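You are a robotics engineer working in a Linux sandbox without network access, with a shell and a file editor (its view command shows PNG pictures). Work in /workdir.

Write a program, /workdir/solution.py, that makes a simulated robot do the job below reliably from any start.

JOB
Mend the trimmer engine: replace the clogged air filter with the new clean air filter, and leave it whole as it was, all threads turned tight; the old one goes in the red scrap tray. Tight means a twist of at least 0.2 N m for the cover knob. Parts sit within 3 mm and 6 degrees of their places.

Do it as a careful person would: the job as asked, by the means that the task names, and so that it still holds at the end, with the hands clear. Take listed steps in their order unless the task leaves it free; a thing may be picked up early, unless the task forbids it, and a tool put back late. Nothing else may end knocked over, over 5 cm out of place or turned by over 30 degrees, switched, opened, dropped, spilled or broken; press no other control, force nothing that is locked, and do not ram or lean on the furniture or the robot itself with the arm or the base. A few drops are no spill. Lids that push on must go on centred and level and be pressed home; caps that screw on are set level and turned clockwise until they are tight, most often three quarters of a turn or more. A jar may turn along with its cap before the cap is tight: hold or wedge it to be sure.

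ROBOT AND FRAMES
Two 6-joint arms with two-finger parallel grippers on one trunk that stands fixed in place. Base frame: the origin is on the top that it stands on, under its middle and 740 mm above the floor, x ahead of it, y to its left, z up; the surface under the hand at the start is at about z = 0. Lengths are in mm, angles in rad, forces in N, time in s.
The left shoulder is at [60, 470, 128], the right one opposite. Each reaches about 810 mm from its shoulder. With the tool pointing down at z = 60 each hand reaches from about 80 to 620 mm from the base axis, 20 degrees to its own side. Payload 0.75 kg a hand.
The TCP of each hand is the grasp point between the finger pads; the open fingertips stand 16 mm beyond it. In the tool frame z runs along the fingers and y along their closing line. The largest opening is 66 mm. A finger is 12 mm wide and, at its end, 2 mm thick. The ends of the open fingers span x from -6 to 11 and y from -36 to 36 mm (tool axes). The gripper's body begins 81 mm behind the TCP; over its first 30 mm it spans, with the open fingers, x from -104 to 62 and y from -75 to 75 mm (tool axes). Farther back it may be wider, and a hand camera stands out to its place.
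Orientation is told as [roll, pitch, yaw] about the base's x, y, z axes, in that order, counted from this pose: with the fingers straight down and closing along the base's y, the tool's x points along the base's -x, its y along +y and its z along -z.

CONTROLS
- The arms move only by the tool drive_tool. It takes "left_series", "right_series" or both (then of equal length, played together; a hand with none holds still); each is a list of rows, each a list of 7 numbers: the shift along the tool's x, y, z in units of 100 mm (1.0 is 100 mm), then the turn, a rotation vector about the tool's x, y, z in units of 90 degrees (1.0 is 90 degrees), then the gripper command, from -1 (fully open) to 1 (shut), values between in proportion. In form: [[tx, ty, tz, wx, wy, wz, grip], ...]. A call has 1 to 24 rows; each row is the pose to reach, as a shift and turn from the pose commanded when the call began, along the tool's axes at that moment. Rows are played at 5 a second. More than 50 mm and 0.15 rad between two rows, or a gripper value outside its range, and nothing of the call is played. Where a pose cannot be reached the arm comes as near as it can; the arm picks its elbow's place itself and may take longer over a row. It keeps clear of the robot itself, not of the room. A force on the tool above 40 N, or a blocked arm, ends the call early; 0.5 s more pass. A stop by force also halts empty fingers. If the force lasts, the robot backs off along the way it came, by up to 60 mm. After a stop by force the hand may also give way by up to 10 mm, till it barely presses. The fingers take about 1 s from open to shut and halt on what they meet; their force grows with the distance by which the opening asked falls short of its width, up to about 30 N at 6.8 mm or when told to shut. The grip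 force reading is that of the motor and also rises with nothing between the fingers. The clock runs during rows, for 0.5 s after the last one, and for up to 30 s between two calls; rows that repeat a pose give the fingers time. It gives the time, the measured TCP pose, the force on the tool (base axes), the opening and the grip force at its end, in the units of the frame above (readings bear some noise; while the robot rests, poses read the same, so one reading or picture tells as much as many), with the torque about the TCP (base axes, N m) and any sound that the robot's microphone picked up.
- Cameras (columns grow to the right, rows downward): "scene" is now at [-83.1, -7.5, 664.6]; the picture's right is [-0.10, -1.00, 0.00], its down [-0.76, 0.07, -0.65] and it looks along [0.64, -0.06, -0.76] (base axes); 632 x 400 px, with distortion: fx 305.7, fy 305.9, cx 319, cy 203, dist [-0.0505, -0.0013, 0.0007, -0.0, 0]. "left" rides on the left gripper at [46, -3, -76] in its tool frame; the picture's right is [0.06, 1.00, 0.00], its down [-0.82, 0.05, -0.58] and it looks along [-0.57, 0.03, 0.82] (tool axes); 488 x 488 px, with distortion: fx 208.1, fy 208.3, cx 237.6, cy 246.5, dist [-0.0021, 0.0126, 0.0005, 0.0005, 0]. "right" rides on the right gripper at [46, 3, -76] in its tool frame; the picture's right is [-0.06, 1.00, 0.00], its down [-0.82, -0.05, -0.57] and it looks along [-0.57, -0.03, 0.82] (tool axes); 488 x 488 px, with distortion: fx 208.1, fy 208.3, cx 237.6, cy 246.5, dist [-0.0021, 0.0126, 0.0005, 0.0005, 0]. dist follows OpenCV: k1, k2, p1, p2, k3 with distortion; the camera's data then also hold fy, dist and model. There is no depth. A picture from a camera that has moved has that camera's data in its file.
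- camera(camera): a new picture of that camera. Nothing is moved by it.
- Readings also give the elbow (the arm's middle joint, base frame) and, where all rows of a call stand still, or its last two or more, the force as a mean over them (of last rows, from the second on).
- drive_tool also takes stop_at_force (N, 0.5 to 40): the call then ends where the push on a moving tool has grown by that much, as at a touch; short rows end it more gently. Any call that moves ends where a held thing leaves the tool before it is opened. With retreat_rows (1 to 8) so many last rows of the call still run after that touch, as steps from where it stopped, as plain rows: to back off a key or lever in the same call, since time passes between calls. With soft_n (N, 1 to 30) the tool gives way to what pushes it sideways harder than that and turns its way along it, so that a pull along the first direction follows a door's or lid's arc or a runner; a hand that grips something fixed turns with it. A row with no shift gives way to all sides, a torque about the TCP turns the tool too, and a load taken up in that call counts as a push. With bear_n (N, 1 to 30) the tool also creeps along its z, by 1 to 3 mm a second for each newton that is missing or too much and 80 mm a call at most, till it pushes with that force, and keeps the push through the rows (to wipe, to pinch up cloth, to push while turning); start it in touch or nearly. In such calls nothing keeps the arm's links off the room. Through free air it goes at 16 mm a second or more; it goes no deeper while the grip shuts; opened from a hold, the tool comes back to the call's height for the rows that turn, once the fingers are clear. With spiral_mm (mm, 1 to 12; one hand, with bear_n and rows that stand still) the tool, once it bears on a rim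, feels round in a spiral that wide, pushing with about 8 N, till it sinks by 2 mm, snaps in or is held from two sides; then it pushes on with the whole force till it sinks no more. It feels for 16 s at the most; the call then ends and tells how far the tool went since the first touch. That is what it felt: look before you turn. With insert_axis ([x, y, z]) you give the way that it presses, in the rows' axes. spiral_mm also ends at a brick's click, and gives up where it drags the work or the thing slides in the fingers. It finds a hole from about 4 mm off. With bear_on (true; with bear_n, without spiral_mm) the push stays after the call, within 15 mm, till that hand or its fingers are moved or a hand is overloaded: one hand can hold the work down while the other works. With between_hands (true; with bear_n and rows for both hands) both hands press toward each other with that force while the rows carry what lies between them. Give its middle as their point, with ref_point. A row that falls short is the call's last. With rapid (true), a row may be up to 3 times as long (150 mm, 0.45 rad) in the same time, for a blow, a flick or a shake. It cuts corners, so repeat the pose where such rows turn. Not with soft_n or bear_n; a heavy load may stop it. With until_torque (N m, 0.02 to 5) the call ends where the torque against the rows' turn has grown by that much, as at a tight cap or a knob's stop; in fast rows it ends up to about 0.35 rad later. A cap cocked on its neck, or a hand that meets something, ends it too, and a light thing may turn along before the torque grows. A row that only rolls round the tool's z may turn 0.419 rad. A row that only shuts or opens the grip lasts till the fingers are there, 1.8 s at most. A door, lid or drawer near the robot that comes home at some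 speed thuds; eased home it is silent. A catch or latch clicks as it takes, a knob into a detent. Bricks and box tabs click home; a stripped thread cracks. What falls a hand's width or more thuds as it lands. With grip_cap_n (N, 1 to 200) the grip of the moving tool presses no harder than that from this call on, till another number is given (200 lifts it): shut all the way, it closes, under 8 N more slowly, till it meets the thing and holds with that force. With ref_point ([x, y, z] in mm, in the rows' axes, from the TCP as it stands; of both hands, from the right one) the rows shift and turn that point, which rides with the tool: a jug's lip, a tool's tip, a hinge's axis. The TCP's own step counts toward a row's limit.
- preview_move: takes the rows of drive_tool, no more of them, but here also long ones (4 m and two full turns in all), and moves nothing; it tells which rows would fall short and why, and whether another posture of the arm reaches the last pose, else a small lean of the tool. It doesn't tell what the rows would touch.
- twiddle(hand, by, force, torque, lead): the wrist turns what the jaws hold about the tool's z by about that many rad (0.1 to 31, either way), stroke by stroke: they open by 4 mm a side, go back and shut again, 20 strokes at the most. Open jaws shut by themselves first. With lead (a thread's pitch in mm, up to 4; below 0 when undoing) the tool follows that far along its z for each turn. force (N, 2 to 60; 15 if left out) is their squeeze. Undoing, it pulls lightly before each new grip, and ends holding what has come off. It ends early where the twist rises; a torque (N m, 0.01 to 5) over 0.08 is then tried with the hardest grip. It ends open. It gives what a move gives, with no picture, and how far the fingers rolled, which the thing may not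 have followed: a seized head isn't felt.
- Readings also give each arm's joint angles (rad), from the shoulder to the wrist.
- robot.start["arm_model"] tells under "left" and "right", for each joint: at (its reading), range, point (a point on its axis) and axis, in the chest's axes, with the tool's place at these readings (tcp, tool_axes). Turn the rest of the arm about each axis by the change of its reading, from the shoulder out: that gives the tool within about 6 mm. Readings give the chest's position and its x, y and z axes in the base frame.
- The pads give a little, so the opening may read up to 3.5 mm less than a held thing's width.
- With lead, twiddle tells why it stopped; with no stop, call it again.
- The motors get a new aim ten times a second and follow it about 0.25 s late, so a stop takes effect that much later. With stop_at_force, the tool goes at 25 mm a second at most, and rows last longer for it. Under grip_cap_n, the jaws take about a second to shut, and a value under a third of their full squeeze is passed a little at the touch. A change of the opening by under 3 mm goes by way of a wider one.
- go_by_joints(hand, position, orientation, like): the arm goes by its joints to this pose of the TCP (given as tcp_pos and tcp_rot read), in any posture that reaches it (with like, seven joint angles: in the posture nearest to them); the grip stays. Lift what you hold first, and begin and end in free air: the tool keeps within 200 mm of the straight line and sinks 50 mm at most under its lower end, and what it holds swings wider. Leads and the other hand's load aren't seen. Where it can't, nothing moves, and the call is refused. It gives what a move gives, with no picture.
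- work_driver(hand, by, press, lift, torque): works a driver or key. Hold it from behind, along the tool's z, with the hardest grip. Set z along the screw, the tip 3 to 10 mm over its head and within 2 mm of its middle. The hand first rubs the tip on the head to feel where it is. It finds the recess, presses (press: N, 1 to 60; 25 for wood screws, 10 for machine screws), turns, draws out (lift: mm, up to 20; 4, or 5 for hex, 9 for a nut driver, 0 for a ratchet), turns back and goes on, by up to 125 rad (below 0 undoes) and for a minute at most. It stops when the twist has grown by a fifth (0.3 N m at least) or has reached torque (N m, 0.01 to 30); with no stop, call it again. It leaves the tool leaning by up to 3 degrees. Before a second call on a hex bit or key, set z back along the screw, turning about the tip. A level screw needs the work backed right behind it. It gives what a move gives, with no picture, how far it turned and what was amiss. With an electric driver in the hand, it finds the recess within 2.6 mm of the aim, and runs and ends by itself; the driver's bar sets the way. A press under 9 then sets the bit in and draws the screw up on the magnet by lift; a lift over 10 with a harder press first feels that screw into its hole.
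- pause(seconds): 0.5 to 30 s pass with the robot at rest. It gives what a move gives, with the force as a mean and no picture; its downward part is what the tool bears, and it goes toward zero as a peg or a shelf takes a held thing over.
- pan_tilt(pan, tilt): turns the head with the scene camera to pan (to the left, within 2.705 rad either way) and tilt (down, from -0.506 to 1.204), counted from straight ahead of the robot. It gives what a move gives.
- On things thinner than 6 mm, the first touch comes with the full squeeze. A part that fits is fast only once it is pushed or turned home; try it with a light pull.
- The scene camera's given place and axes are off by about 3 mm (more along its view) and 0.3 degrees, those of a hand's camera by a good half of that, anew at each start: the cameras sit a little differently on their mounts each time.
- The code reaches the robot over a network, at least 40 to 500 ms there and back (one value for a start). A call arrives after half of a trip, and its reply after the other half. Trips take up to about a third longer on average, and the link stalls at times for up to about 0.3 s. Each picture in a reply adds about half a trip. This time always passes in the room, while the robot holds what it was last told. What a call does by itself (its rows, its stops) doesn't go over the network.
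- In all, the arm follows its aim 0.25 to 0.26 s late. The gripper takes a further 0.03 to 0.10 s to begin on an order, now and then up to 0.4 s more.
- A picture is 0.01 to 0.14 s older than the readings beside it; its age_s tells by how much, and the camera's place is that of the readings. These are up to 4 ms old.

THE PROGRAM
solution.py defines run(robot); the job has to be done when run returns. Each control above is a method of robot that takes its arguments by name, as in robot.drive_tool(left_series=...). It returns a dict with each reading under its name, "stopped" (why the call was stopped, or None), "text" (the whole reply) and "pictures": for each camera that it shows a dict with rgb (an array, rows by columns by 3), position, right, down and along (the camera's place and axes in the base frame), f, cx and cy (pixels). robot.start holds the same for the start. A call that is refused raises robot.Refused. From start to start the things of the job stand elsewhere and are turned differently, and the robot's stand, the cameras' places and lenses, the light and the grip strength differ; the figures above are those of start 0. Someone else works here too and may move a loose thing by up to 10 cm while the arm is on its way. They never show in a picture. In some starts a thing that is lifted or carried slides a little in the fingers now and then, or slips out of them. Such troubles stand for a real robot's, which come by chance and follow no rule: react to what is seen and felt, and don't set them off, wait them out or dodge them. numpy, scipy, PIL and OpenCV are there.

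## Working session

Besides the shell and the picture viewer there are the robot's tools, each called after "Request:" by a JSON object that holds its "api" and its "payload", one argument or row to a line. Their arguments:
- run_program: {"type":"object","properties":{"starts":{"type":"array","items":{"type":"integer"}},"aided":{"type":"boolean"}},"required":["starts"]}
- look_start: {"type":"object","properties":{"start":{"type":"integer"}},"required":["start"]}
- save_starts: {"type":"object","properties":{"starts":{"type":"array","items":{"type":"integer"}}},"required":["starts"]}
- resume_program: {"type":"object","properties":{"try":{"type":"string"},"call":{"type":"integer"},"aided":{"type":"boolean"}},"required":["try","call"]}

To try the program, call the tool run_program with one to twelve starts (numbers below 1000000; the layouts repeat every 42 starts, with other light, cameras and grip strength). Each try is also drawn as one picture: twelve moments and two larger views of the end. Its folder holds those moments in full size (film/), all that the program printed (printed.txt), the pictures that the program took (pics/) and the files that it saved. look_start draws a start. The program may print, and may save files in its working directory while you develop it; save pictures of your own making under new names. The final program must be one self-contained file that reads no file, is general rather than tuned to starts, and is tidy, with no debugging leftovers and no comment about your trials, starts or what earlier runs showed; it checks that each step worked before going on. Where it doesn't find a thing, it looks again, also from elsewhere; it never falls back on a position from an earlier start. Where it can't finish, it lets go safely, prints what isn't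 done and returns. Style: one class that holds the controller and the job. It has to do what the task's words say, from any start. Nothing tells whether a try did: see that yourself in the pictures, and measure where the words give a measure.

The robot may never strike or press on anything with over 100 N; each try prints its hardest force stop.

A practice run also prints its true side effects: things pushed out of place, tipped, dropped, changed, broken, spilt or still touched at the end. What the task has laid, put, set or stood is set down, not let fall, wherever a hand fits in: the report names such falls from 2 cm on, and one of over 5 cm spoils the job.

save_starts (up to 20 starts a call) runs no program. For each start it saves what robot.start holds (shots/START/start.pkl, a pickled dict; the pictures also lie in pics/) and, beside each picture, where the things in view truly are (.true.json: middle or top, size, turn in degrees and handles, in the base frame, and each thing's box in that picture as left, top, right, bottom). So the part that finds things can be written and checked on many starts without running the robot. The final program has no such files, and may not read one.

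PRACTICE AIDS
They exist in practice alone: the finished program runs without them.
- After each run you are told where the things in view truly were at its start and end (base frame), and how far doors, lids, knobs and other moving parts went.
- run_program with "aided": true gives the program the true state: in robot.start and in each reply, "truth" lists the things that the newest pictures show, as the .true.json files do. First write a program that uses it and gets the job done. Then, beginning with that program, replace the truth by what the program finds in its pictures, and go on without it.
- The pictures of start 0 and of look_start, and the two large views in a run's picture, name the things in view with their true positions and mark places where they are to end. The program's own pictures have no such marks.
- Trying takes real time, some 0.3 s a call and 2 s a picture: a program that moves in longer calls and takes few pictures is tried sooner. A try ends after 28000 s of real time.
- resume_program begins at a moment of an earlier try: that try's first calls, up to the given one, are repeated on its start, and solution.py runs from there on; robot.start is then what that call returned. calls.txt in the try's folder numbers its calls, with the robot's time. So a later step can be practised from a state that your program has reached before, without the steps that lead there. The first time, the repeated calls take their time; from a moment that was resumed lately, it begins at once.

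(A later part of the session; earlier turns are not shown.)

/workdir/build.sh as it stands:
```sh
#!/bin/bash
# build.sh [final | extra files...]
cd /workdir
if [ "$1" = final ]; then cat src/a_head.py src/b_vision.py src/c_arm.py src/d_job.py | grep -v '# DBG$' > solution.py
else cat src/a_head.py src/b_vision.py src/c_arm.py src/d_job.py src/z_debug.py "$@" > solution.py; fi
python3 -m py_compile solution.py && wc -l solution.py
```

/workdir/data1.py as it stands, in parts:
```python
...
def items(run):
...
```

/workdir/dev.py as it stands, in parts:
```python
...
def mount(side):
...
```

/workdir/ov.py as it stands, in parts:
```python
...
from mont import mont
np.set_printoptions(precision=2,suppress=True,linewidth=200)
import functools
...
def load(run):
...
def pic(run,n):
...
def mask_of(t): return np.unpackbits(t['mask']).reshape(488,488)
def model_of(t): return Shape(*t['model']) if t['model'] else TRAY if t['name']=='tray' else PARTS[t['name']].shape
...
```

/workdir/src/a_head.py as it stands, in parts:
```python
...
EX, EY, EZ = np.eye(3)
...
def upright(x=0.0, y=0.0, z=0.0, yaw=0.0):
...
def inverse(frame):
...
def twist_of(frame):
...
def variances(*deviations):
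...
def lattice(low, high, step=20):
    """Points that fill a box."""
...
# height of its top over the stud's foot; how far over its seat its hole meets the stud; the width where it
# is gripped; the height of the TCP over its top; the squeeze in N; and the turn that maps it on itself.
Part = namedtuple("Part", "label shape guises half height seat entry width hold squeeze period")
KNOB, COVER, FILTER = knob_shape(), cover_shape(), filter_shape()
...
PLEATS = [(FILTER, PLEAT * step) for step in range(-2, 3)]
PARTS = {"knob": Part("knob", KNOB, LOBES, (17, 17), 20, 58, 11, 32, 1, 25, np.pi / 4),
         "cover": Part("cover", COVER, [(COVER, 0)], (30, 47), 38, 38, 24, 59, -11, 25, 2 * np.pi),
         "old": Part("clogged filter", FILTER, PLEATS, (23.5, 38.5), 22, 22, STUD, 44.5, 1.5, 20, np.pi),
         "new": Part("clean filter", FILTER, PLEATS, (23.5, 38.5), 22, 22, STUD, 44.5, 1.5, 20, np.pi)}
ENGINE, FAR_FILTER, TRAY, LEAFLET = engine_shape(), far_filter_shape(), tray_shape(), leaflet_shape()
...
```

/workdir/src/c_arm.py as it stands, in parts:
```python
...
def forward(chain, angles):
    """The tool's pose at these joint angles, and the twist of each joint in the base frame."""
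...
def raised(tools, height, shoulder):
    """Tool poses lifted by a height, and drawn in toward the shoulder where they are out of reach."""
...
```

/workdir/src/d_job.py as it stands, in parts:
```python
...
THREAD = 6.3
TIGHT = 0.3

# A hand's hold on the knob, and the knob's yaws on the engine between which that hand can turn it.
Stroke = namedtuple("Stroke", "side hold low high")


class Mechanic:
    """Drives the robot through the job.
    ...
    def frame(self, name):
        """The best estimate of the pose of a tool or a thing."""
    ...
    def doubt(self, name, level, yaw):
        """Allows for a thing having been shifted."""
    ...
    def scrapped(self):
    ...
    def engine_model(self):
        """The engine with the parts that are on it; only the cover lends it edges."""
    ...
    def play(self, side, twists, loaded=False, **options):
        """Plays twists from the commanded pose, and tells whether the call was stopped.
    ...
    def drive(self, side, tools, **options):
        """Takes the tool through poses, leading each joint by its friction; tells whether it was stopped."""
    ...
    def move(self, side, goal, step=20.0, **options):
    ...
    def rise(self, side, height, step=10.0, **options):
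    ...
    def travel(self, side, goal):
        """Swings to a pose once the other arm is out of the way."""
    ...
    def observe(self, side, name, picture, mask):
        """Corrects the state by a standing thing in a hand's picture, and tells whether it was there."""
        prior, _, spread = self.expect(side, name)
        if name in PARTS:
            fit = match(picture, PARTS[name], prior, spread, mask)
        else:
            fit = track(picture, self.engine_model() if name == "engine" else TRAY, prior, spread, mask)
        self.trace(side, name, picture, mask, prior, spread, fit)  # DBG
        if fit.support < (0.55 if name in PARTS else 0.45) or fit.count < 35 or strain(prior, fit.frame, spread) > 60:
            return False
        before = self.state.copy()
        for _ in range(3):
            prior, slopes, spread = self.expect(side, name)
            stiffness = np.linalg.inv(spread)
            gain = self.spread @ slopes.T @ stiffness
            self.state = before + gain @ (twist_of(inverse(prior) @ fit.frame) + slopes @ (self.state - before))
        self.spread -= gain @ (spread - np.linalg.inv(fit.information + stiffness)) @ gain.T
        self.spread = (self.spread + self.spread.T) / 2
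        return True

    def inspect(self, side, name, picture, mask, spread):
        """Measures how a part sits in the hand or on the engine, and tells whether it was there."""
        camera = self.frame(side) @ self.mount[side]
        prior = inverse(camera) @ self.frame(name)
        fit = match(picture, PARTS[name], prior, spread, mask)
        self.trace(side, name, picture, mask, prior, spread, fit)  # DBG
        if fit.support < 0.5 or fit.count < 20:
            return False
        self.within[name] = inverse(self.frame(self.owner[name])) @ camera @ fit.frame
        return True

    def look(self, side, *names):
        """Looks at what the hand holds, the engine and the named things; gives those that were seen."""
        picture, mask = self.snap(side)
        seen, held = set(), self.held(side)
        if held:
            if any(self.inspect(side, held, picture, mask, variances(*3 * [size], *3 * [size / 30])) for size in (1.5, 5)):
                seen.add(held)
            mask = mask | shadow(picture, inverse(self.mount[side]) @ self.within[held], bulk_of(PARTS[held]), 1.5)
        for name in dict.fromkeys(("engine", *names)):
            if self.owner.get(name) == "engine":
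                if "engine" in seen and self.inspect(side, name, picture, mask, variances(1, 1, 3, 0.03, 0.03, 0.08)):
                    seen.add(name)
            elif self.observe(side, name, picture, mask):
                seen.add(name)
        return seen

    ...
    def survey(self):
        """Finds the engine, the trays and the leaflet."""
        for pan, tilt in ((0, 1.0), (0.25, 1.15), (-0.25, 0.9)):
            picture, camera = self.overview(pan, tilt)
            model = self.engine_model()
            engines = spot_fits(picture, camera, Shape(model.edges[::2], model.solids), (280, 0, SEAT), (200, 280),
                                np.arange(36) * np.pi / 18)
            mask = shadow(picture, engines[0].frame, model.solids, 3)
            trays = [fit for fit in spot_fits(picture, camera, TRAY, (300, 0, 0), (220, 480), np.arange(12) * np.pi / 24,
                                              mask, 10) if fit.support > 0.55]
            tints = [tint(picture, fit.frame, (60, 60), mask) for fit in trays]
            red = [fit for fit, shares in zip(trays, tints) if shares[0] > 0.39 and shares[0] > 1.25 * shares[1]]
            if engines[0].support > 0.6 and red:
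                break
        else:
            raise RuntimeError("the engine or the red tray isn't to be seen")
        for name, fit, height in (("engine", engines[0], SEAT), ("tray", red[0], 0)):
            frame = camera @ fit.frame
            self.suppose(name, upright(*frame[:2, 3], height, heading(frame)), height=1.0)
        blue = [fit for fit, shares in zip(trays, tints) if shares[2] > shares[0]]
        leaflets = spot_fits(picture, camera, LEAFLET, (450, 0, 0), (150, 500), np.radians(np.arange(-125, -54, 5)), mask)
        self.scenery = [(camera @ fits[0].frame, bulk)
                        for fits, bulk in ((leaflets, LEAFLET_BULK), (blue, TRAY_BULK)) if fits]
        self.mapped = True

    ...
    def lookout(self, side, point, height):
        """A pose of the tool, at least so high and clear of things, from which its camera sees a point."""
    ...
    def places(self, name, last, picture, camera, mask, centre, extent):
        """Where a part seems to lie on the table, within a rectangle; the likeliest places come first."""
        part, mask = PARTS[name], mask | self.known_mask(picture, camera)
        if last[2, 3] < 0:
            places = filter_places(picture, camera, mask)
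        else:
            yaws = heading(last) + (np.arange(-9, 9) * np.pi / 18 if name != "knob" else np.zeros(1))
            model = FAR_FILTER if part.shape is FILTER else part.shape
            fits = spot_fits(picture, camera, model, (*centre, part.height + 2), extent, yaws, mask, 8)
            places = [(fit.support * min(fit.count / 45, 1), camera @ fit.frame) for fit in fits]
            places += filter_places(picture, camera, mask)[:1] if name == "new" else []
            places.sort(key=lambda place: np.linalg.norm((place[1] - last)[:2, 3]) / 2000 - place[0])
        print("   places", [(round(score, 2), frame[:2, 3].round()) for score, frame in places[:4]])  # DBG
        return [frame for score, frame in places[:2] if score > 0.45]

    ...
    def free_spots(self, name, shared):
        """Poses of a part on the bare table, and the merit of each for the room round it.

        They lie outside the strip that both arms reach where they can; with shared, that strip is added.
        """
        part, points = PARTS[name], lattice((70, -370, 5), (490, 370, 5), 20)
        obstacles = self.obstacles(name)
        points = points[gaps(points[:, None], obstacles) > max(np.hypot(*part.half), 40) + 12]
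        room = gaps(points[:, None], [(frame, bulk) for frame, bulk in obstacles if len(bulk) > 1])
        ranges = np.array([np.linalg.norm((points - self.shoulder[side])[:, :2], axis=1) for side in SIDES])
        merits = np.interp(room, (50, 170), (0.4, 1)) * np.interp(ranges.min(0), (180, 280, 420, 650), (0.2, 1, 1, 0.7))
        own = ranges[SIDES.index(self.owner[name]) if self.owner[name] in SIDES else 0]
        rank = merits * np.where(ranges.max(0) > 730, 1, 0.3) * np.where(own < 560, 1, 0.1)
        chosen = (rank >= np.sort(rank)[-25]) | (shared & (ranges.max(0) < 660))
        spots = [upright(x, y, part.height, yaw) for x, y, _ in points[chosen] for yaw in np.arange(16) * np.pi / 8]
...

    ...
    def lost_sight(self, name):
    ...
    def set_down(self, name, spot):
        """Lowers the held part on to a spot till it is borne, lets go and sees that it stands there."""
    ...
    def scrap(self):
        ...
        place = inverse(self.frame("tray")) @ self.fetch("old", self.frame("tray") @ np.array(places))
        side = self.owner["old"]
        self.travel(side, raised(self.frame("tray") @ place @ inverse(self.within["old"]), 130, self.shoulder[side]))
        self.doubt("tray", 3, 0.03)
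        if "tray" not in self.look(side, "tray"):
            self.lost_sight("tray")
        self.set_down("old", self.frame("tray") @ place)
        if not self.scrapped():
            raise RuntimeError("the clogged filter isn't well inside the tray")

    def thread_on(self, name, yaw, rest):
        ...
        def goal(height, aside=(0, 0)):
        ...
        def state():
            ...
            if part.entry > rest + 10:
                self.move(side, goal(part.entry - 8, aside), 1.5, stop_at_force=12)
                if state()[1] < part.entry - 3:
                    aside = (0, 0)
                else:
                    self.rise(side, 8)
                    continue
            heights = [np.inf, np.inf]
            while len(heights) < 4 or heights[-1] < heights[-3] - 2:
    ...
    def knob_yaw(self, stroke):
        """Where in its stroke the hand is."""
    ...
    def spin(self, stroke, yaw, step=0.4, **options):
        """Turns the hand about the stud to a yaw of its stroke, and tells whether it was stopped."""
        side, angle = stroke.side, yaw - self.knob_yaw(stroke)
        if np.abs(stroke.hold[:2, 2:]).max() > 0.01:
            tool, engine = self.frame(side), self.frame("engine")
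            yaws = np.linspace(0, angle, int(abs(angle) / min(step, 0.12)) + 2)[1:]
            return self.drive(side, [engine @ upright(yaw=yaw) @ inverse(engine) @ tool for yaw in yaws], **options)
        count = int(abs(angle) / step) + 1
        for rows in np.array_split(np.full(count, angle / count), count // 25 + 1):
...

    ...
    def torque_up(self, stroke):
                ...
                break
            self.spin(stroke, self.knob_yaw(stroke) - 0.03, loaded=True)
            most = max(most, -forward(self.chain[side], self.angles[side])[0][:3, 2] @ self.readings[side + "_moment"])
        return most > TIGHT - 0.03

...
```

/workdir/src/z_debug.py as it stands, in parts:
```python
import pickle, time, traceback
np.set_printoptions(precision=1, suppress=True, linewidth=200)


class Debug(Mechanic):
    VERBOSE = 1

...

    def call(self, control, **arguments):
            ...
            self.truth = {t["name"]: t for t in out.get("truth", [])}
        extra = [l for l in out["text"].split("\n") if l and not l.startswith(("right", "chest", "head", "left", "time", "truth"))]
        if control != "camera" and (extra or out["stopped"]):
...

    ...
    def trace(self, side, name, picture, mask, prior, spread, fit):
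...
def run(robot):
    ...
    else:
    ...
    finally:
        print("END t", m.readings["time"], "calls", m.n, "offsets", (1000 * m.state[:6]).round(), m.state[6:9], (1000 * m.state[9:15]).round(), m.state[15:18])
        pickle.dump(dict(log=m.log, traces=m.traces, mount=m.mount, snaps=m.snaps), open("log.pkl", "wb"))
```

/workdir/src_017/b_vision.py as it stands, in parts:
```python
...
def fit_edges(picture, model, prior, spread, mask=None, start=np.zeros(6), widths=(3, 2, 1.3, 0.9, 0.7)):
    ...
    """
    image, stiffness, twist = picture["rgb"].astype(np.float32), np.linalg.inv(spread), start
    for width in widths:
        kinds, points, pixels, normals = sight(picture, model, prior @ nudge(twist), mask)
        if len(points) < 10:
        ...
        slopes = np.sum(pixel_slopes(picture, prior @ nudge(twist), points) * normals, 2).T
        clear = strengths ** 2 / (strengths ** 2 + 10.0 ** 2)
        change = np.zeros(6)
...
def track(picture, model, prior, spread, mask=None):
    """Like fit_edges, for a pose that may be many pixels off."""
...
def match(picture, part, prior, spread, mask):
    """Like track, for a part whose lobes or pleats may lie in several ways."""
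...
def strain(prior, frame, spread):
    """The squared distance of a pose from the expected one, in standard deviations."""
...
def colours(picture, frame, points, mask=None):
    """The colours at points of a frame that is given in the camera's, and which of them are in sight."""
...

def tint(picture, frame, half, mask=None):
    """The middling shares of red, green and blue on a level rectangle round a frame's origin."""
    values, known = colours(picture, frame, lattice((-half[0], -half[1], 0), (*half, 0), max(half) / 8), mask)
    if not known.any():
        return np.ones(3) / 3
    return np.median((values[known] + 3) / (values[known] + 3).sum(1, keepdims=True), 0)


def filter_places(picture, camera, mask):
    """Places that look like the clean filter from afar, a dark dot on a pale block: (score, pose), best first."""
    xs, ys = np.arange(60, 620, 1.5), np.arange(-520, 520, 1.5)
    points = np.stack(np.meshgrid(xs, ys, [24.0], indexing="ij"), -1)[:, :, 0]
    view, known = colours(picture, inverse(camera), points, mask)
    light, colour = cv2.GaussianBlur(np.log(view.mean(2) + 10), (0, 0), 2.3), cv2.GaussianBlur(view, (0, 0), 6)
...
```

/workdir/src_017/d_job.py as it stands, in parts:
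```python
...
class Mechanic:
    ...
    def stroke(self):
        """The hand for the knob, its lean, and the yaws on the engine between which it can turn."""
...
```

```bash
cd /workdir; cp -r src src_018; python3 - <<'E'
import re
def sub(f,a,b):
    s=open(f).read(); assert s.count(a)==1,(f,a,s.count(a)); open(f,'w').write(s.replace(a,b))
H,V,J='src/a_head.py','src/b_vision.py','src/d_job.py'
sub(V,"""    image, stiffness, twist = picture["rgb"].astype(np.float32), np.linalg.inv(spread), start
""","""    image, stiffness, twist = picture["rgb"].astype(np.float32), np.linalg.inv(spread), start
    faint = np.minimum(2 + 0.07 * cv2.blur(image, (7, 7)).mean(2), 10)
""")
sub(V,"clear = strengths ** 2 / (strengths ** 2 + 10.0 ** 2)",
 "clear = strengths ** 2 / (strengths ** 2 + faint[tuple(pixels.T[::-1].astype(int))][:, None] ** 2)")
sub(V,'''def tint(picture, frame, half, mask=None):
    """The middling shares of red, green and blue on a level rectangle round a frame's origin."""
    values, known = colours(picture, frame, lattice((-half[0], -half[1], 0), (*half, 0), max(half) / 8), mask)
    if not known.any():
        return np.ones(3) / 3
    return np.median((values[known] + 3) / (values[known] + 3).sum(1, keepdims=True), 0)
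''','''def tint(picture, frame, half, mask=None):
    """The middling shares of red, green and blue on a level square round a frame's origin, and its brightness."""
    values, known = colours(picture, frame, lattice((-half, -half, 0), (half, half, 0), half / 8), mask)
    if not known.any():
        return np.ones(3) / 3, 255
    values = values[known] + 3
    return np.median(values / values.sum(1, keepdims=True), 0), np.median(values)


def is_black(picture, frame, mask):
    shares, brightness = tint(picture, frame, 9, mask)
    return brightness < 170 and np.ptp(shares) < 0.16
''')
sub(J,"tints = [tint(picture, fit.frame, (60, 60), mask) for fit in trays]","tints = [tint(picture, fit.frame, 60, mask)[0] for fit in trays]")
sub(H,'''# is gripped; the height of the TCP over its top; the squeeze in N; and the turn that maps it on itself.
Part = namedtuple("Part", "label shape guises half height seat entry width hold squeeze period")''',
'''# is gripped; the height of the TCP over its top; the squeeze in N; the turn that maps it on itself; and the
# support that a fit needs to be believed.
Part = namedtuple("Part", "label shape guises half height seat entry width hold squeeze period proof")''')
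sub(H,"11, 32, 1, 25, np.pi / 4)","11, 32, 3, 25, np.pi / 4, 0.5)")
sub(H,"-11, 25, 2 * np.pi)","-11, 25, 2 * np.pi, 0.55)")
s=open(H).read(); s=s.replace("44.5, 1.5, 20, np.pi)","44.5, 1.5, 20, np.pi, 0.64)"); open(H,'w').write(s)
sub(J,'''            fit = match(picture, PARTS[name], prior, spread, mask)
        else:
            fit = track(picture, self.engine_model() if name == "engine" else TRAY, prior, spread, mask)
        self.trace(side, name, picture, mask, prior, spread, fit)  # DBG
        if fit.support < (0.55 if name in PARTS else 0.45) or fit.count < 35 or strain(prior, fit.frame, spread) > 60:
            return False
''','''            fit, proof = match(picture, PARTS[name], prior, spread, mask), PARTS[name].proof
        else:
            fit, proof = track(picture, self.engine_model() if name == "engine" else TRAY, prior, spread, mask), 0.47
        self.trace(side, name, picture, mask, prior, spread, fit)  # DBG
        if (fit.support < proof or fit.count < 35 or strain(prior, fit.frame, spread) > 60
                or name == "knob" and not is_black(picture, fit.frame, mask)):
            return False
''')
sub(J,'''    def inspect(self, side, name, picture, mask, spread):
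        """Measures how a part sits in the hand or on the engine, and tells whether it was there."""
        camera = self.frame(side) @ self.mount[side]
        prior = inverse(camera) @ self.frame(name)
        fit = match(picture, PARTS[name], prior, spread, mask)
        self.trace(side, name, picture, mask, prior, spread, fit)  # DBG
        if fit.support < 0.5 or fit.count < 20:
            return False
''','''    def inspect(self, side, name, picture, mask, *spreads):
        """Measures how a part sits in the hand or on the engine, and tells whether it was there."""
        camera = self.frame(side) @ self.mount[side]
        prior, fits = inverse(camera) @ self.frame(name), []
        for spread in spreads:
            fits.append(match(picture, PARTS[name], prior, spread, mask))
            self.trace(side, name, picture, mask, prior, spread, fits[-1])  # DBG
            if fits[-1].support > 0.7:
                break
        fit = max(fits, key=lambda fit: fit.support)
        if fit.support < PARTS[name].proof - 0.05 or fit.count < 20:
            return False
''')
sub(J,'''            if any(self.inspect(side, held, picture, mask, variances(*3 * [size], *3 * [size / 30])) for size in (1.5, 5)):
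''','''            if self.inspect(side, held, picture, mask, SHIFTED, SLIPPED):
''')
sub(J,'''self.inspect(side, name, picture, mask, variances(1, 1, 3, 0.03, 0.03, 0.08)):''','''self.inspect(side, name, picture, mask, SETTLED):''')
sub(J,'''TIGHT = 0.3
''','''TIGHT = 0.3

# How far a part may be from its last known pose: in the fingers, after a slip in them, and on the stud.
SHIFTED = variances(1.5, 1.5, 1.5, 0.05, 0.05, 0.05)
SLIPPED = variances(5, 5, 5, 0.17, 0.17, 0.17)
SETTLED = variances(1, 1, 3, 0.03, 0.03, 0.08)
''')
sub(J,'''            places = [(fit.support * min(fit.count / 45, 1), camera @ fit.frame) for fit in fits]
''','''            places = [(fit.support * min(fit.count / 45, 1), camera @ fit.frame) for fit in fits
                      if name != "knob" or is_black(picture, fit.frame, mask)]
''')
sub(J,"lattice((70, -370, 5), (490, 370, 5), 20)","lattice((70, -370, 5), (490, 290, 5), 20)")
sub(J,'''        side = self.owner["old"]
        self.travel(side, raised(self.frame("tray") @ place @ inverse(self.within["old"]), 130, self.shoulder[side]))
        self.doubt("tray", 3, 0.03)
        if "tray" not in self.look(side, "tray"):
            self.lost_sight("tray")
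        self.set_down("old", self.frame("tray") @ place)
        if not self.scrapped():
''','''        side, middle = self.owner["old"], self.frame("tray")[:3, 3]
        across = np.cross(EZ, middle - self.shoulder[side])
        across *= 125 * np.sign(across[0]) / np.linalg.norm(across)
        self.travel(side, self.lookout(side, middle + across, 170))
        self.doubt("tray", 3, 0.03)
        if "tray" not in self.look(side, "tray"):
            self.lost_sight("tray")
        self.set_down("old", self.frame("tray") @ place)
        if not self.scrapped():
''')
sub(J,'''                self.move(side, goal(part.entry - 8, aside), 1.5, stop_at_force=12)
                if state()[1] < part.entry - 3:
                    aside = (0, 0)
                else:
                    self.rise(side, 8)
                    continue
''','''                for _ in range(2):
                    self.move(side, goal(part.entry - 8, aside), 1.5, stop_at_force=12)
                    depth = part.entry - state()[1]
                    if depth > -1.5:
                        break
                if depth < 3:
                    self.rise(side, 8)
                    continue
                aside = (0, 0)
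''')
sub(J,'''        side, angle = stroke.side, yaw - self.knob_yaw(stroke)
        if np.abs(stroke.hold[:2, 2:]).max() > 0.01:
            tool, engine = self.frame(side), self.frame("engine")
            yaws = np.linspace(0, angle, int(abs(angle) / min(step, 0.12)) + 2)[1:]
            return self.drive(side, [engine @ upright(yaw=yaw) @ inverse(engine) @ tool for yaw in yaws], **options)
''','''        side, angle = stroke.side, yaw - self.knob_yaw(stroke)
        if np.abs(stroke.hold[:2, 2:]).max() > 0.01:
            knob = self.frame("engine") @ upright(z=self.within["knob"][2, 3] + 8 * (self.opening[side] > 0))
            yaws = np.linspace(yaw - angle, yaw, int(abs(angle) / min(step, 0.12)) + 2)[1:]
            return self.drive(side, [knob @ upright(yaw=yaw) @ stroke.hold for yaw in yaws], **options)
''')
sub(J,'''            self.spin(stroke, self.knob_yaw(stroke) - 0.03, loaded=True)
            most = max(most, -forward(self.chain[side], self.angles[side])[0][:3, 2] @ self.readings[side + "_moment"])
''','''            self.play(side, [twist_of(inverse(stroke.hold) @ upright(yaw=-0.03) @ stroke.hold)], loaded=True)
            most = max(most, self.readings[side + "_moment"][2])
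            print("    tq", self.readings[side + "_moment"], round(self.knob_yaw(stroke), 3))  # DBG
''')
sub('src/z_debug.py','''("right", "chest", "head", "left", "time", "truth")''','''("right", "chest", "head", "left", "time", "truth", "stops so far")''')
sub('src/z_debug.py',"precision=1","precision=2")
E
grep -h "stops so far" runs/018_start0/printed.txt | head -2; grep -h "^    s" runs/017_start6/printed.txt | tail -22 | cut -c1-120
cat > ct2.py <<'E'
from ov import *
rng=np.random.default_rng(0); R={}
for run in('018_start0','018_start2','018_start35','017_start6'):
    L=load(run); T=[t for t in L['traces'] if t['fit'][1]>.4 and not(run=='018_start0' and t['n']>230)]
    keys={}
    for t in T: keys.setdefault((t['name'],t['owner'] if t['owner'] in('table','engine',None) else 'hand'),[]).append(t)
    for key,ts in keys.items():
        for t in sorted(ts,key=lambda t:t['fit'][1])[:2]:
            c=pic(run,t['n']); m=mask_of(t); a=rng.uniform(0,6.28); off=upright(55*np.cos(a),55*np.sin(a),0,.5)
            row=[(match(c,PARTS[t['name']],p,t['spread'],m) if t['name'] in PARTS else track(c,model_of(t),p,t['spread'],m)) for p in(t['prior'],t['prior']@off)]
            R.setdefault(key,[]).append([f.support for f in row])
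for k,v in R.items(): v=np.array(v); print(k,len(v),'true min %.2f mean %.2f decoy max %.2f mean %.2f'%(v[:,0].min(),v[:,0].mean(),v[:,1].max(),v[:,1].mean()))
E
python3 ct2.py
```

```text
    s340 t605 spin -0.05 F [-1.7, -0.6, 1.4] M [-0.05, 0.07, 0.38] w 30.8 j6 1.484 
    s342 t607 spin -0.05 F [-1.3, -0.8, 3.9] M [-0.02, -0.08, 0.4] w 30.9 j6 1.433 
    s343 t608 spin -0.05 F [-1.4, 2.3, -1.2] M [-0.11, -0.13, 0.4] w 31.1 j6 1.384 
    s344 t609 spin -0.05 F [-1.2, 0.2, 1.6] M [-0.16, -0.03, 0.38] w 31.7 j6 1.33 
    s346 t612 spin -0.05 F [1.5, -8.0, 8.7] M [0.14, 0.05, 0.37] w 31.5 j6 1.281 
    s347 t613 spin -0.05 F [-0.4, -3.3, 7.4] M [-0.14, -0.05, 0.1] w 31.5 j6 1.213 
    s348 t614 spin -0.05 F [-4.0, 3.7, -1.1] M [-0.21, -0.12, 0.46] w 31.0 j6 1.196 
    s350 t616 spin -0.05 F [-1.0, -4.8, 5.8] M [-0.14, -0.02, 0.56] w 31.0 j6 1.148 
    s351 t617 spin -0.05 F [-4.4, 3.5, 1.2] M [-0.2, 0.0, 0.59] w 31.0 j6 1.103 
    s352 t618 spin -0.05 F [-3.3, 4.2, 1.6] M [-0.19, 0.01, 0.31] w 31.2 j6 1.031 
    s354 t620 spin -0.05 F [-1.4, 1.5, 6.7] M [-0.15, -0.05, 0.25] w 29.8 j6 0.969 
    s355 t621 spin -0.05 F [-6.8, 11.0, -0.1] M [-0.23, -0.05, 0.26] w 29.5 j6 0.92 
    s356 t622 spin -0.05 F [-7.7, 15.0, -2.6] M [-0.22, -0.04, 0.26] w 29.2 j6 0.869 
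    s358 t624 spin -0.05 F [-9.3, 19.6, -7.2] M [-0.25, 0.06, 0.31] w 28.9 j6 0.822 
    s359 t626 spin -0.05 F [-2.6, 6.7, 3.2] M [0.06, 0.07, 0.33] w 29.2 j6 0.773 
    s360 t627 spin -0.05 F [-3.2, 7.9, 2.6] M [0.0, 0.09, 0.32] w 29.1 j6 0.733 
    s362 t628 spin -0.05 F [-2.5, 6.2, 5.4] M [0.03, 0.15, 0.4] w 29.1 j6 0.684 
    s363 t630 spin -0.05 F [-0.2, 3.9, 6.5] M [-0.09, 0.11, 0.41] w 28.7 j6 0.632 
    s364 t631 spin -0.05 F [-0.1, 2.8, 6.4] M [0.11, 0.17, 0.49] w 28.1 j6 0.593 
    s366 t633 spin -0.05 F [-7.3, 18.1, -5.6] M [-0.22, -0.08, 0.62] w 28.1 j6 0.56 
    s367 t634 spin -0.05 F [-3.3, 13.9, 2.0] M [0.16, 0.19, 0.09] w 25.1 j6 0.449 
    s368 t636 spin -0.05 F [-6.2, 16.7, -1.2] M [-0.12, -0.11, 0.12] w 23.7 j6 0.405 
('new', 'table') 6 true min 0.85 mean 0.90 decoy max 0.59 mean 0.38
('engine', None) 8 true min 0.56 mean 0.70 decoy max 0.31 mean 0.21
('knob', 'engine') 8 true min 0.51 mean 0.79 decoy max 0.52 mean 0.30
('knob', 'hand') 8 true min 0.86 mean 0.90 decoy max 0.36 mean 0.20
('knob', 'table') 6 true min 0.59 mean 0.72 decoy max 0.43 mean 0.20
('cover', 'hand') 8 true min 0.55 mean 0.76 decoy max 0.30 mean 0.18
('cover', 'table') 6 true min 0.81 mean 0.84 decoy max 0.22 mean 0.13
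('old', 'hand') 8 true min 0.82 mean 0.89 decoy max 0.38 mean 0.14
('old', 'table') 7 true min 0.86 mean 0.89 decoy max 0.20 mean 0.08
('tray', None) 7 true min 0.63 mean 0.83 decoy max 0.39 mean 0.18
('new', 'hand') 4 true min 0.87 mean 0.90 decoy max 0.34 mean 0.24
('new', 'engine') 2 true min 0.86 mean 0.88 decoy max 0.15 mean 0.10
('cover', 'engine') 2 true min 0.81 mean 0.81 decoy max 0.12 mean 0.11
```

```bash
cd /workdir; python3 - <<'E'
f='src/z_debug.py'; s=open(f).read()
s=s.replace('''class Debug(Mechanic):''','''import builtins
_out = []


def print(*a):
    text = " ".join(map(str, a))
    _out.append(text)
    if text.startswith(("Trouble", "Done", "Not done", "END")):
        builtins.print(text)


class Debug(Mechanic):''',1)
s=s.replace('''        print("END t", m.readings["time"], "calls", m.n, "offsets", (1000 * m.state[:6]).round(), m.state[6:9], (1000 * m.state[9:15]).round(), m.state[15:18])
''','''        print("END t", m.readings["time"], "calls", m.n, "cpu", round(time.process_time()))
        print("offsets", (1000 * m.state[:6]).round(), m.state[6:9], (1000 * m.state[9:15]).round(), m.state[15:18])
        open("debug.txt", "w").write("\\n".join(_out))
''')
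s=s.replace('''if l and not l.startswith(''','''if l.strip() and "stops so far" not in l.lower() and not l.startswith(''')
open(f,'w').write(s)
E
grep -h '^    !' runs/018_start0/printed.txt | cut -c1-200 | sed 's/[0-9]\+/N/g' | sort | uniq -c | sort -rn | head -5; ./build.sh; (python3 mock.py 0 35 2>&1 | tail -12 | cut -c1-200)
```

```text
      4     ! N ["stopped in row N (left hand): the force on the tool changed by as much as was asked; the commanded pose now lies on the row's line"]
      2     ! N ["stopped in row N (left hand): the force on the tool changed by as much as was asked; the commanded pose now lies on the row's lin"]
      1     ! N ["stopped in row N (right hand): the force on the tool changed by as much as was asked; the commanded pose now lies on the row's lin"]
1687 solution.py
Done: the clean filter is in and the knob is tight.
0 l 0.00 5.3 kL>490,210 cL>250,250 oL0.20>110,150(4s) oR0.20>259,-286 nL>274,56 cL>274,56 kL>274,56 t238 49 (28, 'right', 'old', array([103.,  56., 280.]))
Done: the clean filter is in and the knob is tight.
35 r -0.20 1.8 kR0.20>190,-250 cL0.34>190,250 oR0.48>278,-359 nL0.20>362,-11 cL0.34>362,-11 kR0.20>362,-11 t203 44 (36, 'left', None, array([340.,  24., 231.]))
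```

Request:
{"api": "run_program", "payload": {
  "starts": [0,2,35,6,31,14,9,27,28,40,15,36],
  "aided": true
}}

```text
start 0: the program ran to its end; ended at 549 s after 285 calls; force stops 0; side effects: none; picture: runs/019_start0/film.png
truly, at the start (base frame, mm): trimmer engine middle [261.0, 4.0, 99.0], turned -102.0 degrees; clean air filter middle [385.0, 313.0, 15.0], turned -69.0 degrees; filter cover middle [274.0, 56.0, 157.0], turned -102.0 degrees; cover knob middle [274.0, 56.0, 186.0], turned -102.0 degrees; scrap tray top [259.0, -286.0, 4.0], turned -83.0 degrees; blue spares tray middle [385.0, 313.0, 6.0], turned -69.0 degrees; red scrap tray middle [259.0, -286.0, 6.0], turned -83.0 degrees; engine leaflet middle [529.0, -269.0, 133.0], turned -90.0 degrees
truly, at the end (base frame, mm): trimmer engine middle [262.0, 8.0, 99.0], turned -100.0 degrees; filter cover middle [273.0, 60.0, 157.0], turned -100.0 degrees; cover knob middle [273.0, 60.0, 186.0], turned 121.0 degrees; clogged air filter middle [255.0, -295.0, 15.0], turned 7.0 degrees; scrap tray top [259.0, -286.0, 4.0], turned -83.0 degrees; red scrap tray middle [259.0, -286.0, 6.0], turned -83.0 degrees; blue spares tray middle [385.0, 313.0, 6.0], turned -69.0 degrees; engine leaflet middle [529.0, -269.0, 133.0], turned -90.0 degrees; blue t-shirt middle [396.0, 696.0, 2.0], its own corners (two of the hem, then the upper outer ends) [[229.0, 465.0, 2.0], [562.0, 465.0, 2.0], [648.0, 811.0, 3.0], [143.0, 811.0, 3.0]], the middle of its top edge [396.0, 899.0, 2.0], 100% lying open
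Done: the clean filter is in and the knob is tight.
END t 548.9 calls 285 cpu 54

start 2: the program ran to its end; ended at 418 s after 251 calls; force stops 0; side effects: none; picture: runs/019_start2/film.png
truly, at the start (base frame, mm): trimmer engine middle [178.0, 41.0, 99.0], turned -74.0 degrees; clean air filter middle [407.0, 223.0, 11.0], turned 127.0 degrees; filter cover middle [165.0, 92.0, 157.0], turned -74.0 degrees; cover knob middle [165.0, 92.0, 186.0], turned -74.0 degrees; scrap tray top [251.0, -228.0, 4.0], turned -81.0 degrees; blue spares tray middle [278.0, 365.0, 6.0], turned -88.0 degrees; engine leaflet middle [510.0, -218.0, 133.0], turned -95.0 degrees; red scrap tray middle [251.0, -228.0, 6.0], turned -81.0 degrees
truly, at the end (base frame, mm): trimmer engine middle [178.0, 41.0, 99.0], turned -74.0 degrees; clean air filter middle [165.0, 93.0, 149.0], turned -74.0 degrees; filter cover middle [391.0, 221.0, 19.0], turned 44.0 degrees; cover knob middle [493.0, 280.0, 10.0], turned 135.0 degrees; clogged air filter middle [248.0, -227.0, 15.0], turned 11.0 degrees; scrap tray top [251.0, -227.0, 4.0], turned -81.0 degrees; blue spares tray middle [278.0, 365.0, 6.0], turned -88.0 degrees; red scrap tray middle [251.0, -227.0, 6.0], turned -81.0 degrees; engine leaflet middle [510.0, -218.0, 133.0], turned -95.0 degrees
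Trouble when trying to fit the cover: the engine isn't where it was
Trouble when trying to fit the cover: the engine isn't where it was
Trouble when trying to fit the cover: the engine isn't where it was
Trouble when trying to fit the cover: the engine isn't where it was
Trouble when trying to fit the cover: the engine isn't where it was
Not done: fit the cover; start the knob on its thread; tighten the knob; check the red tray
END t 418.3 calls 251 cpu 55

start 35: the program ran to its end; ended at 904 s after 527 calls; force stops 0; side effects: none; picture: runs/019_start35/film.png
truly, at the start (base frame, mm): trimmer engine middle [319.0, -42.0, 99.0], turned -141.0 degrees; clean air filter middle [388.0, 213.0, 15.0], turned -40.0 degrees; filter cover middle [362.0, -11.0, 157.0], turned -141.0 degrees; cover knob middle [362.0, -11.0, 186.0], turned -141.0 degrees; scrap tray top [278.0, -359.0, 4.0], turned -74.0 degrees; blue t-shirt middle [396.0, 596.0, 2.0], its own corners (two of the hem, then the upper outer ends) [[229.0, 365.0, 2.0], [562.0, 365.0, 2.0], [648.0, 711.0, 3.0], [143.0, 711.0, 3.0]], the middle of its top edge [396.0, 799.0, 2.0], 100% lying open; red scrap tray middle [278.0, -359.0, 6.0], turned -74.0 degrees; engine leaflet middle [543.0, -420.0, 133.0], turned -96.0 degrees; blue spares tray middle [368.0, 214.0, 6.0], turned -58.0 degrees
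truly, at the end (base frame, mm): trimmer engine middle [319.0, -42.0, 99.0], turned -141.0 degrees; filter cover middle [363.0, -10.0, 157.0], turned -141.0 degrees; cover knob middle [362.0, -10.0, 186.0], turned 113.0 degrees; clogged air filter middle [277.0, -363.0, 15.0], turned 17.0 degrees; scrap tray top [278.0, -359.0, 4.0], turned -74.0 degrees; red scrap tray middle [278.0, -359.0, 6.0], turned -74.0 degrees; engine leaflet middle [543.0, -420.0, 133.0], turned -96.0 degrees; blue t-shirt middle [396.0, 596.0, 2.0], its own corners (two of the hem, then the upper outer ends) [[229.0, 365.0, 2.0], [562.0, 365.0, 2.0], [648.0, 711.0, 3.0], [143.0, 711.0, 3.0]], the middle of its top edge [396.0, 799.0, 2.0], 100% lying open; blue spares tray middle [368.0, 214.0, 6.0], turned -58.0 degrees
Trouble when trying to tighten the knob: the fingers didn't close on the knob
Trouble when trying to tighten the knob: the fingers didn't close on the knob
Done: the clean filter is in and the knob is tight.
END t 904.4 calls 527 cpu 86

start 6: the program ran to its end; ended at 566 s after 285 calls; force stops 0; side effects: none; picture: runs/019_start6/film.png
truly, at the start (base frame, mm): trimmer engine middle [241.0, -30.0, 99.0], turned -97.0 degrees; clean air filter middle [386.0, 321.0, 15.0], turned -95.0 degrees; filter cover middle [249.0, 22.0, 157.0], turned -97.0 degrees; cover knob middle [249.0, 22.0, 186.0], turned -97.0 degrees; scrap tray top [278.0, -266.0, 4.0], turned -78.0 degrees; engine leaflet middle [519.0, -203.0, 133.0], turned -90.0 degrees; red scrap tray middle [278.0, -266.0, 6.0], turned -78.0 degrees; blue spares tray middle [386.0, 321.0, 6.0], turned -95.0 degrees
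truly, at the end (base frame, mm): trimmer engine middle [243.0, -25.0, 99.0], turned -94.0 degrees; filter cover middle [249.0, 28.0, 157.0], turned -94.0 degrees; cover knob middle [248.0, 28.0, 186.0], turned 139.0 degrees; clogged air filter middle [277.0, -267.0, 15.0], turned 13.0 degrees; scrap tray top [278.0, -266.0, 4.0], turned -78.0 degrees; red scrap tray middle [278.0, -266.0, 6.0], turned -78.0 degrees; blue spares tray middle [386.0, 321.0, 6.0], turned -95.0 degrees; engine leaflet middle [519.0, -203.0, 133.0], turned -90.0 degrees; blue t-shirt middle [396.0, 696.0, 2.0], its own corners (two of the hem, then the upper outer ends) [[229.0, 465.0, 2.0], [562.0, 465.0, 2.0], [648.0, 811.0, 3.0], [144.0, 811.0, 3.0]], the middle of its top edge [396.0, 899.0, 2.0], 100% lying open
Trouble when trying to fit the clean filter: the clean filter has left the fingers
Done: the clean filter is in and the knob is tight.
END t 566.2 calls 285 cpu 52

start 31: the program ran to its end; ended at 524 s after 322 calls; force stops 0; side effects: none; picture: runs/019_start31/film.png
truly, at the start (base frame, mm): trimmer engine middle [202.0, -35.0, 99.0], turned -56.0 degrees; clean air filter middle [393.0, -71.0, 11.0], turned 176.0 degrees; filter cover middle [174.0, 10.0, 157.0], turned -56.0 degrees; cover knob middle [174.0, 10.0, 186.0], turned -56.0 degrees; scrap tray top [266.0, -345.0, 4.0], turned -114.0 degrees; red scrap tray middle [266.0, -345.0, 6.0], turned -114.0 degrees; blue t-shirt middle [396.0, 646.0, 2.0], its own corners (two of the hem, then the upper outer ends) [[229.0, 415.0, 2.0], [562.0, 415.0, 2.0], [648.0, 761.0, 3.0], [144.0, 761.0, 3.0]], the middle of its top edge [396.0, 849.0, 2.0], 100% lying open; engine leaflet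 middle [541.0, -366.0, 133.0], turned -97.0 degrees; blue spares tray middle [285.0, 263.0, 6.0], turned -75.0 degrees
truly, at the end (base frame, mm): trimmer engine middle [193.0, -31.0, 99.0], turned -60.0 degrees; filter cover middle [168.0, 16.0, 157.0], turned -61.0 degrees; cover knob middle [169.0, 16.0, 186.0], turned -5.0 degrees; clogged air filter middle [263.0, -347.0, 15.0], turned -70.0 degrees; scrap tray top [266.0, -345.0, 4.0], turned -114.0 degrees; red scrap tray middle [266.0, -345.0, 6.0], turned -114.0 degrees; blue spares tray middle [285.0, 263.0, 6.0], turned -75.0 degrees; engine leaflet middle [541.0, -366.0, 133.0], turned -97.0 degrees; blue t-shirt middle [396.0, 646.0, 2.0], its own corners (two of the hem, then the upper outer ends) [[229.0, 415.0, 2.0], [562.0, 415.0, 2.0], [648.0, 761.0, 3.0], [144.0, 761.0, 3.0]], the middle of its top edge [396.0, 849.0, 2.0], 100% lying open
Trouble when trying to fit the cover: the cover isn't where it was
Done: the clean filter is in and the knob is tight.
END t 524.2 calls 322 cpu 60

start 14: the program ran to its end; ended at 543 s after 342 calls; force stops 3, the hardest at 50 N; side effects: none; picture: runs/019_start14/film.png
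truly, at the start (base frame, mm): trimmer engine middle [157.0, 5.0, 99.0], turned -93.0 degrees; clean air filter middle [318.0, 88.0, 11.0], turned 52.0 degrees; filter cover middle [162.0, 57.0, 157.0], turned -93.0 degrees; cover knob middle [162.0, 57.0, 186.0], turned -93.0 degrees; scrap tray top [205.0, -291.0, 4.0], turned -72.0 degrees; blue spares tray middle [330.0, 244.0, 6.0], turned -79.0 degrees; red scrap tray middle [205.0, -291.0, 6.0], turned -72.0 degrees; engine leaflet middle [512.0, -353.0, 133.0], turned -96.0 degrees
truly, at the end (base frame, mm): trimmer engine middle [158.0, 7.0, 99.0], turned -92.0 degrees; filter cover middle [163.0, 59.0, 157.0], turned -92.0 degrees; cover knob middle [162.0, 60.0, 186.0], turned 134.0 degrees; clogged air filter middle [205.0, -289.0, 15.0], turned -69.0 degrees; scrap tray top [205.0, -291.0, 4.0], turned -72.0 degrees; red scrap tray middle [205.0, -291.0, 6.0], turned -72.0 degrees; engine leaflet middle [512.0, -353.0, 133.0], turned -96.0 degrees; blue spares tray middle [330.0, 244.0, 6.0], turned -79.0 degrees; blue t-shirt middle [346.0, 646.0, 2.0], its own corners (two of the hem, then the upper outer ends) [[179.0, 415.0, 2.0], [512.0, 415.0, 2.0], [598.0, 761.0, 3.0], [94.0, 761.0, 3.0]], the middle of its top edge [346.0, 849.0, 2.0], 100% lying open
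Trouble when trying to fit the cover: the cover isn't where it was
Trouble when trying to find the cover: the left arm was stopped on its way
Trouble when trying to find the cover: the left arm was stopped on its way
Trouble when trying to find the cover: the left arm was stopped on its way
Done: the clean filter is in and the knob is tight.
END t 542.9 calls 342 cpu 67

start 9: the program ran to its end; ended at 398 s after 253 calls; force stops 0; side effects: none; picture: runs/019_start9/film.png
truly, at the start (base frame, mm): trimmer engine middle [217.0, 38.0, 99.0], turned -64.0 degrees; clean air filter middle [324.0, 217.0, 11.0], turned 94.0 degrees; filter cover middle [195.0, 86.0, 157.0], turned -64.0 degrees; cover knob middle [195.0, 86.0, 186.0], turned -64.0 degrees; scrap tray top [200.0, -215.0, 4.0], turned -111.0 degrees; engine leaflet middle [494.0, -273.0, 133.0], turned -92.0 degrees; blue spares tray middle [259.0, 389.0, 6.0], turned -95.0 degrees; red scrap tray middle [200.0, -215.0, 6.0], turned -111.0 degrees
truly, at the end (base frame, mm): trimmer engine middle [214.0, 39.0, 99.0], turned -65.0 degrees; clean air filter middle [194.0, 88.0, 149.0], turned -65.0 degrees; filter cover middle [431.0, 188.0, 19.0], turned 23.0 degrees; cover knob middle [435.0, 287.0, 10.0], turned 111.0 degrees; clogged air filter middle [202.0, -211.0, 15.0], turned 23.0 degrees; scrap tray top [200.0, -215.0, 4.0], turned -111.0 degrees; blue spares tray middle [259.0, 389.0, 6.0], turned -95.0 degrees; engine leaflet middle [494.0, -273.0, 133.0], turned -92.0 degrees; red scrap tray middle [200.0, -215.0, 6.0], turned -111.0 degrees; blue t-shirt middle [346.0, 746.0, 2.0], its own corners (two of the hem, then the upper outer ends) [[179.0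, 515.0, 2.0], [512.0, 515.0, 2.0], [598.0, 861.0, 3.0], [94.0, 861.0, 3.0]], the middle of its top edge [346.0, 949.0, 2.0], 100% lying open
Trouble when trying to fit the clean filter: the clean filter isn't where it was
Trouble when trying to fit the cover: the engine isn't where it was
Trouble when trying to fit the cover: the engine isn't where it was
Trouble when trying to fit the cover: the engine isn't where it was
Trouble when trying to fit the cover: the engine isn't where it was
Trouble when trying to fit the cover: the engine isn't where it was
Not done: fit the cover; start the knob on its thread; tighten the knob; check the red tray
END t 397.7 calls 253 cpu 53

start 27: the program ran to its end; ended at 500 s after 283 calls; force stops 0; side effects: none; picture: runs/019_start27/film.png
truly, at the start (base frame, mm): trimmer engine middle [181.0, 54.0, 99.0], turned -72.0 degrees; clean air filter middle [256.0, 319.0, 15.0], turned -24.0 degrees; filter cover middle [167.0, 105.0, 157.0], turned -72.0 degrees; cover knob middle [167.0, 105.0, 186.0], turned -72.0 degrees; scrap tray top [200.0, -244.0, 4.0], turned -113.0 degrees; blue spares tray middle [275.0, 349.0, 6.0], turned -78.0 degrees; engine leaflet middle [484.0, -249.0, 133.0], turned -93.0 degrees; red scrap tray middle [200.0, -244.0, 6.0], turned -113.0 degrees
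truly, at the end (base frame, mm): trimmer engine middle [180.0, 57.0, 99.0], turned -73.0 degrees; filter cover middle [167.0, 109.0, 157.0], turned -73.0 degrees; cover knob middle [167.0, 109.0, 186.0], turned 178.0 degrees; clogged air filter middle [203.0, -243.0, 15.0], turned 68.0 degrees; scrap tray top [200.0, -244.0, 4.0], turned -113.0 degrees; blue spares tray middle [275.0, 349.0, 6.0], turned -78.0 degrees; red scrap tray middle [200.0, -244.0, 6.0], turned -113.0 degrees; engine leaflet middle [484.0, -249.0, 133.0], turned -93.0 degrees; blue t-shirt middle [346.0, 746.0, 2.0], its own corners (two of the hem, then the upper outer ends) [[179.0, 515.0, 2.0], [512.0, 515.0, 2.0], [598.0, 861.0, 3.0], [94.0, 861.0, 3.0]], the middle of its top edge [346.0, 949.0, 2.0], 100% lying open
Done: the clean filter is in and the knob is tight.
END t 500.2 calls 283 cpu 52

start 28: the program ran to its end; ended at 521 s after 292 calls; force stops 0; side effects: none; picture: runs/019_start28/film.png
truly, at the start (base frame, mm): trimmer engine middle [236.0, 81.0, 99.0], turned -85.0 degrees; clean air filter middle [347.0, 336.0, 15.0], turned -71.0 degrees; filter cover middle [233.0, 134.0, 157.0], turned -85.0 degrees; cover knob middle [233.0, 134.0, 186.0], turned -85.0 degrees; scrap tray top [206.0, -181.0, 4.0], turned -86.0 degrees; blue spares tray middle [347.0, 336.0, 6.0], turned -71.0 degrees; engine leaflet middle [529.0, -224.0, 133.0], turned -91.0 degrees; red scrap tray middle [206.0, -181.0, 6.0], turned -86.0 degrees
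truly, at the end (base frame, mm): trimmer engine middle [235.0, 84.0, 99.0], turned -84.0 degrees; filter cover middle [230.0, 137.0, 157.0], turned -84.0 degrees; cover knob middle [231.0, 137.0, 186.0], turned 162.0 degrees; clogged air filter middle [206.0, -181.0, 15.0], turned 94.0 degrees; scrap tray top [206.0, -181.0, 4.0], turned -86.0 degrees; blue spares tray middle [347.0, 336.0, 6.0], turned -71.0 degrees; red scrap tray middle [206.0, -181.0, 6.0], turned -86.0 degrees; engine leaflet middle [529.0, -224.0, 133.0], turned -91.0 degrees; blue t-shirt middle [346.0, 746.0, 2.0], its own corners (two of the hem, then the upper outer ends) [[179.0, 515.0, 2.0], [512.0, 515.0, 2.0], [598.0, 861.0, 3.0], [94.0, 861.0, 3.0]], the middle of its top edge [346.0, 949.0, 2.0], 100% lying open
Done: the clean filter is in and the knob is tight.
END t 520.3 calls 292 cpu 56

start 40: the program ran to its end; ended at 313 s after 170 calls; force stops 0; side effects: none; picture: runs/019_start40/film.png
truly, at the start (base frame, mm): trimmer engine middle [318.0, 115.0, 99.0], turned -43.0 degrees; clean air filter middle [219.0, 389.0, 15.0], turned 14.0 degrees; filter cover middle [281.0, 153.0, 157.0], turned -43.0 degrees; cover knob middle [281.0, 153.0, 186.0], turned -43.0 degrees; scrap tray top [193.0, -149.0, 4.0], turned -89.0 degrees; engine leaflet middle [490.0, -278.0, 133.0], turned -90.0 degrees; blue spares tray middle [245.0, 368.0, 6.0], turned -111.0 degrees
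truly, at the end (base frame, mm): trimmer engine middle [317.0, 117.0, 99.0], turned -43.0 degrees; clean air filter middle [219.0, 389.0, 15.0], turned 14.0 degrees; filter cover middle [390.0, 283.0, 19.0], turned 156.0 degrees; cover knob middle [488.0, 284.0, 10.0], turned 111.0 degrees; clogged air filter middle [485.0, 203.0, 11.0], turned -46.0 degrees; scrap tray top [193.0, -149.0, 4.0], turned -89.0 degrees; blue spares tray middle [245.0, 368.0, 6.0], turned -111.0 degrees; engine leaflet middle [490.0, -278.0, 133.0], turned -90.0 degrees; red scrap tray middle [193.0, -149.0, 6.0], turned -89.0 degrees; blue t-shirt middle [346.0, 746.0, 2.0], its own corners (two of the hem, then the upper outer ends) [[179.0, 515.0, 2.0], [512.0, 515.0, 2.0], [598.0, 861.0, 3.0], [94.0, 861.0, 3.0]], the middle of its top edge [346.0, 949.0, 2.0], 100% lying open
Trouble when trying to put the clogged filter in the red tray: the tray isn't where it was
Trouble when trying to put the clogged filter in the red tray: the tray isn't where it was
Trouble when trying to put the clogged filter in the red tray: the tray isn't where it was
Trouble when trying to put the clogged filter in the red tray: the tray isn't where it was
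Trouble when trying to put the clogged filter in the red tray: the tray isn't where it was
Not done: put the clogged filter in the red tray; fit the clean filter; fit the cover; start the knob on its thread; tighten the knob; check the red tray
END t 312.6 calls 170 cpu 45

start 15: the program ran to its end; ended at 511 s after 274 calls; force stops 0; side effects: none; picture: runs/019_start15/film.png
truly, at the start (base frame, mm): trimmer engine middle [293.0, 14.0, 99.0], turned -77.0 degrees; clean air filter middle [236.0, 206.0, 11.0], turned -67.0 degrees; filter cover middle [283.0, 66.0, 157.0], turned -77.0 degrees; cover knob middle [283.0, 66.0, 186.0], turned -77.0 degrees; scrap tray top [326.0, -237.0, 4.0], turned -115.0 degrees; blue spares tray middle [269.0, 329.0, 6.0], turned -65.0 degrees; engine leaflet middle [567.0, -322.0, 133.0], turned -90.0 degrees; red scrap tray middle [326.0, -237.0, 6.0], turned -115.0 degrees
truly, at the end (base frame, mm): trimmer engine middle [292.0, 18.0, 99.0], turned -76.0 degrees; filter cover middle [281.0, 71.0, 157.0], turned -76.0 degrees; cover knob middle [282.0, 70.0, 186.0], turned 165.0 degrees; clogged air filter middle [321.0, -237.0, 15.0], turned -69.0 degrees; scrap tray top [326.0, -236.0, 4.0], turned -115.0 degrees; blue spares tray middle [275.0, 323.0, 6.0], turned -69.0 degrees; red scrap tray middle [326.0, -236.0, 6.0], turned -115.0 degrees; engine leaflet middle [567.0, -322.0, 133.0], turned -90.0 degrees; blue t-shirt middle [396.0, 696.0, 2.0], its own corners (two of the hem, then the upper outer ends) [[229.0, 465.0, 2.0], [562.0, 465.0, 2.0], [648.0, 811.0, 3.0], [144.0, 811.0, 3.0]], the middle of its top edge [396.0, 899.0, 2.0], 100% lying open
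Trouble when trying to fit the cover: the cover isn't where it was
Done: the clean filter is in and the knob is tight.
END t 510.9 calls 274 cpu 57

start 36: the program ran to its end; ended at 316 s after 212 calls; force stops 0; side effects: none; picture: runs/019_start36/film.png
truly, at the start (base frame, mm): trimmer engine middle [328.0, 16.0, 99.0], turned -69.0 degrees; clean air filter middle [166.0, 42.0, 11.0], turned 176.0 degrees; filter cover middle [310.0, 67.0, 157.0], turned -69.0 degrees; cover knob middle [310.0, 67.0, 186.0], turned -69.0 degrees; scrap tray top [281.0, -298.0, 4.0], turned -82.0 degrees; red scrap tray middle [281.0, -298.0, 6.0], turned -82.0 degrees; blue spares tray middle [320.0, 278.0, 6.0], turned -63.0 degrees; engine leaflet middle [509.0, -379.0, 133.0], turned -89.0 degrees
truly, at the end (base frame, mm): trimmer engine middle [328.0, 17.0, 99.0], turned -69.0 degrees; clean air filter middle [309.0, 67.0, 149.0], turned 111.0 degrees; filter cover middle [415.0, 108.0, 19.0], turned 23.0 degrees; cover knob middle [460.0, 291.0, 10.0], turned 89.0 degrees; clogged air filter middle [280.0, -300.0, 15.0], turned -127.0 degrees; scrap tray top [282.0, -298.0, 4.0], turned -82.0 degrees; red scrap tray middle [282.0, -298.0, 6.0], turned -82.0 degrees; blue spares tray middle [320.0, 278.0, 6.0], turned -63.0 degrees; engine leaflet middle [509.0, -379.0, 133.0], turned -89.0 degrees; blue t-shirt middle [346.0, 646.0, 2.0], its own corners (two of the hem, then the upper outer ends) [[179.0, 415.0, 2.0], [512.0, 415.0, 2.0], [598.0, 761.0, 3.0], [94.0, 761.0, 3.0]], the middle of its top edge [346.0, 849.0, 2.0], 100% lying open
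Trouble when trying to fit the cover: the cover has left the fingers
Trouble when trying to fit the cover: the cover has left the fingers
Trouble when trying to fit the cover: no hand can get at the cover
Trouble when trying to fit the cover: no hand can get at the cover
Trouble when trying to fit the cover: no hand can get at the cover
Not done: fit the cover; start the knob on its thread; tighten the knob; check the red tray
END t 316.0 calls 212 cpu 40
```

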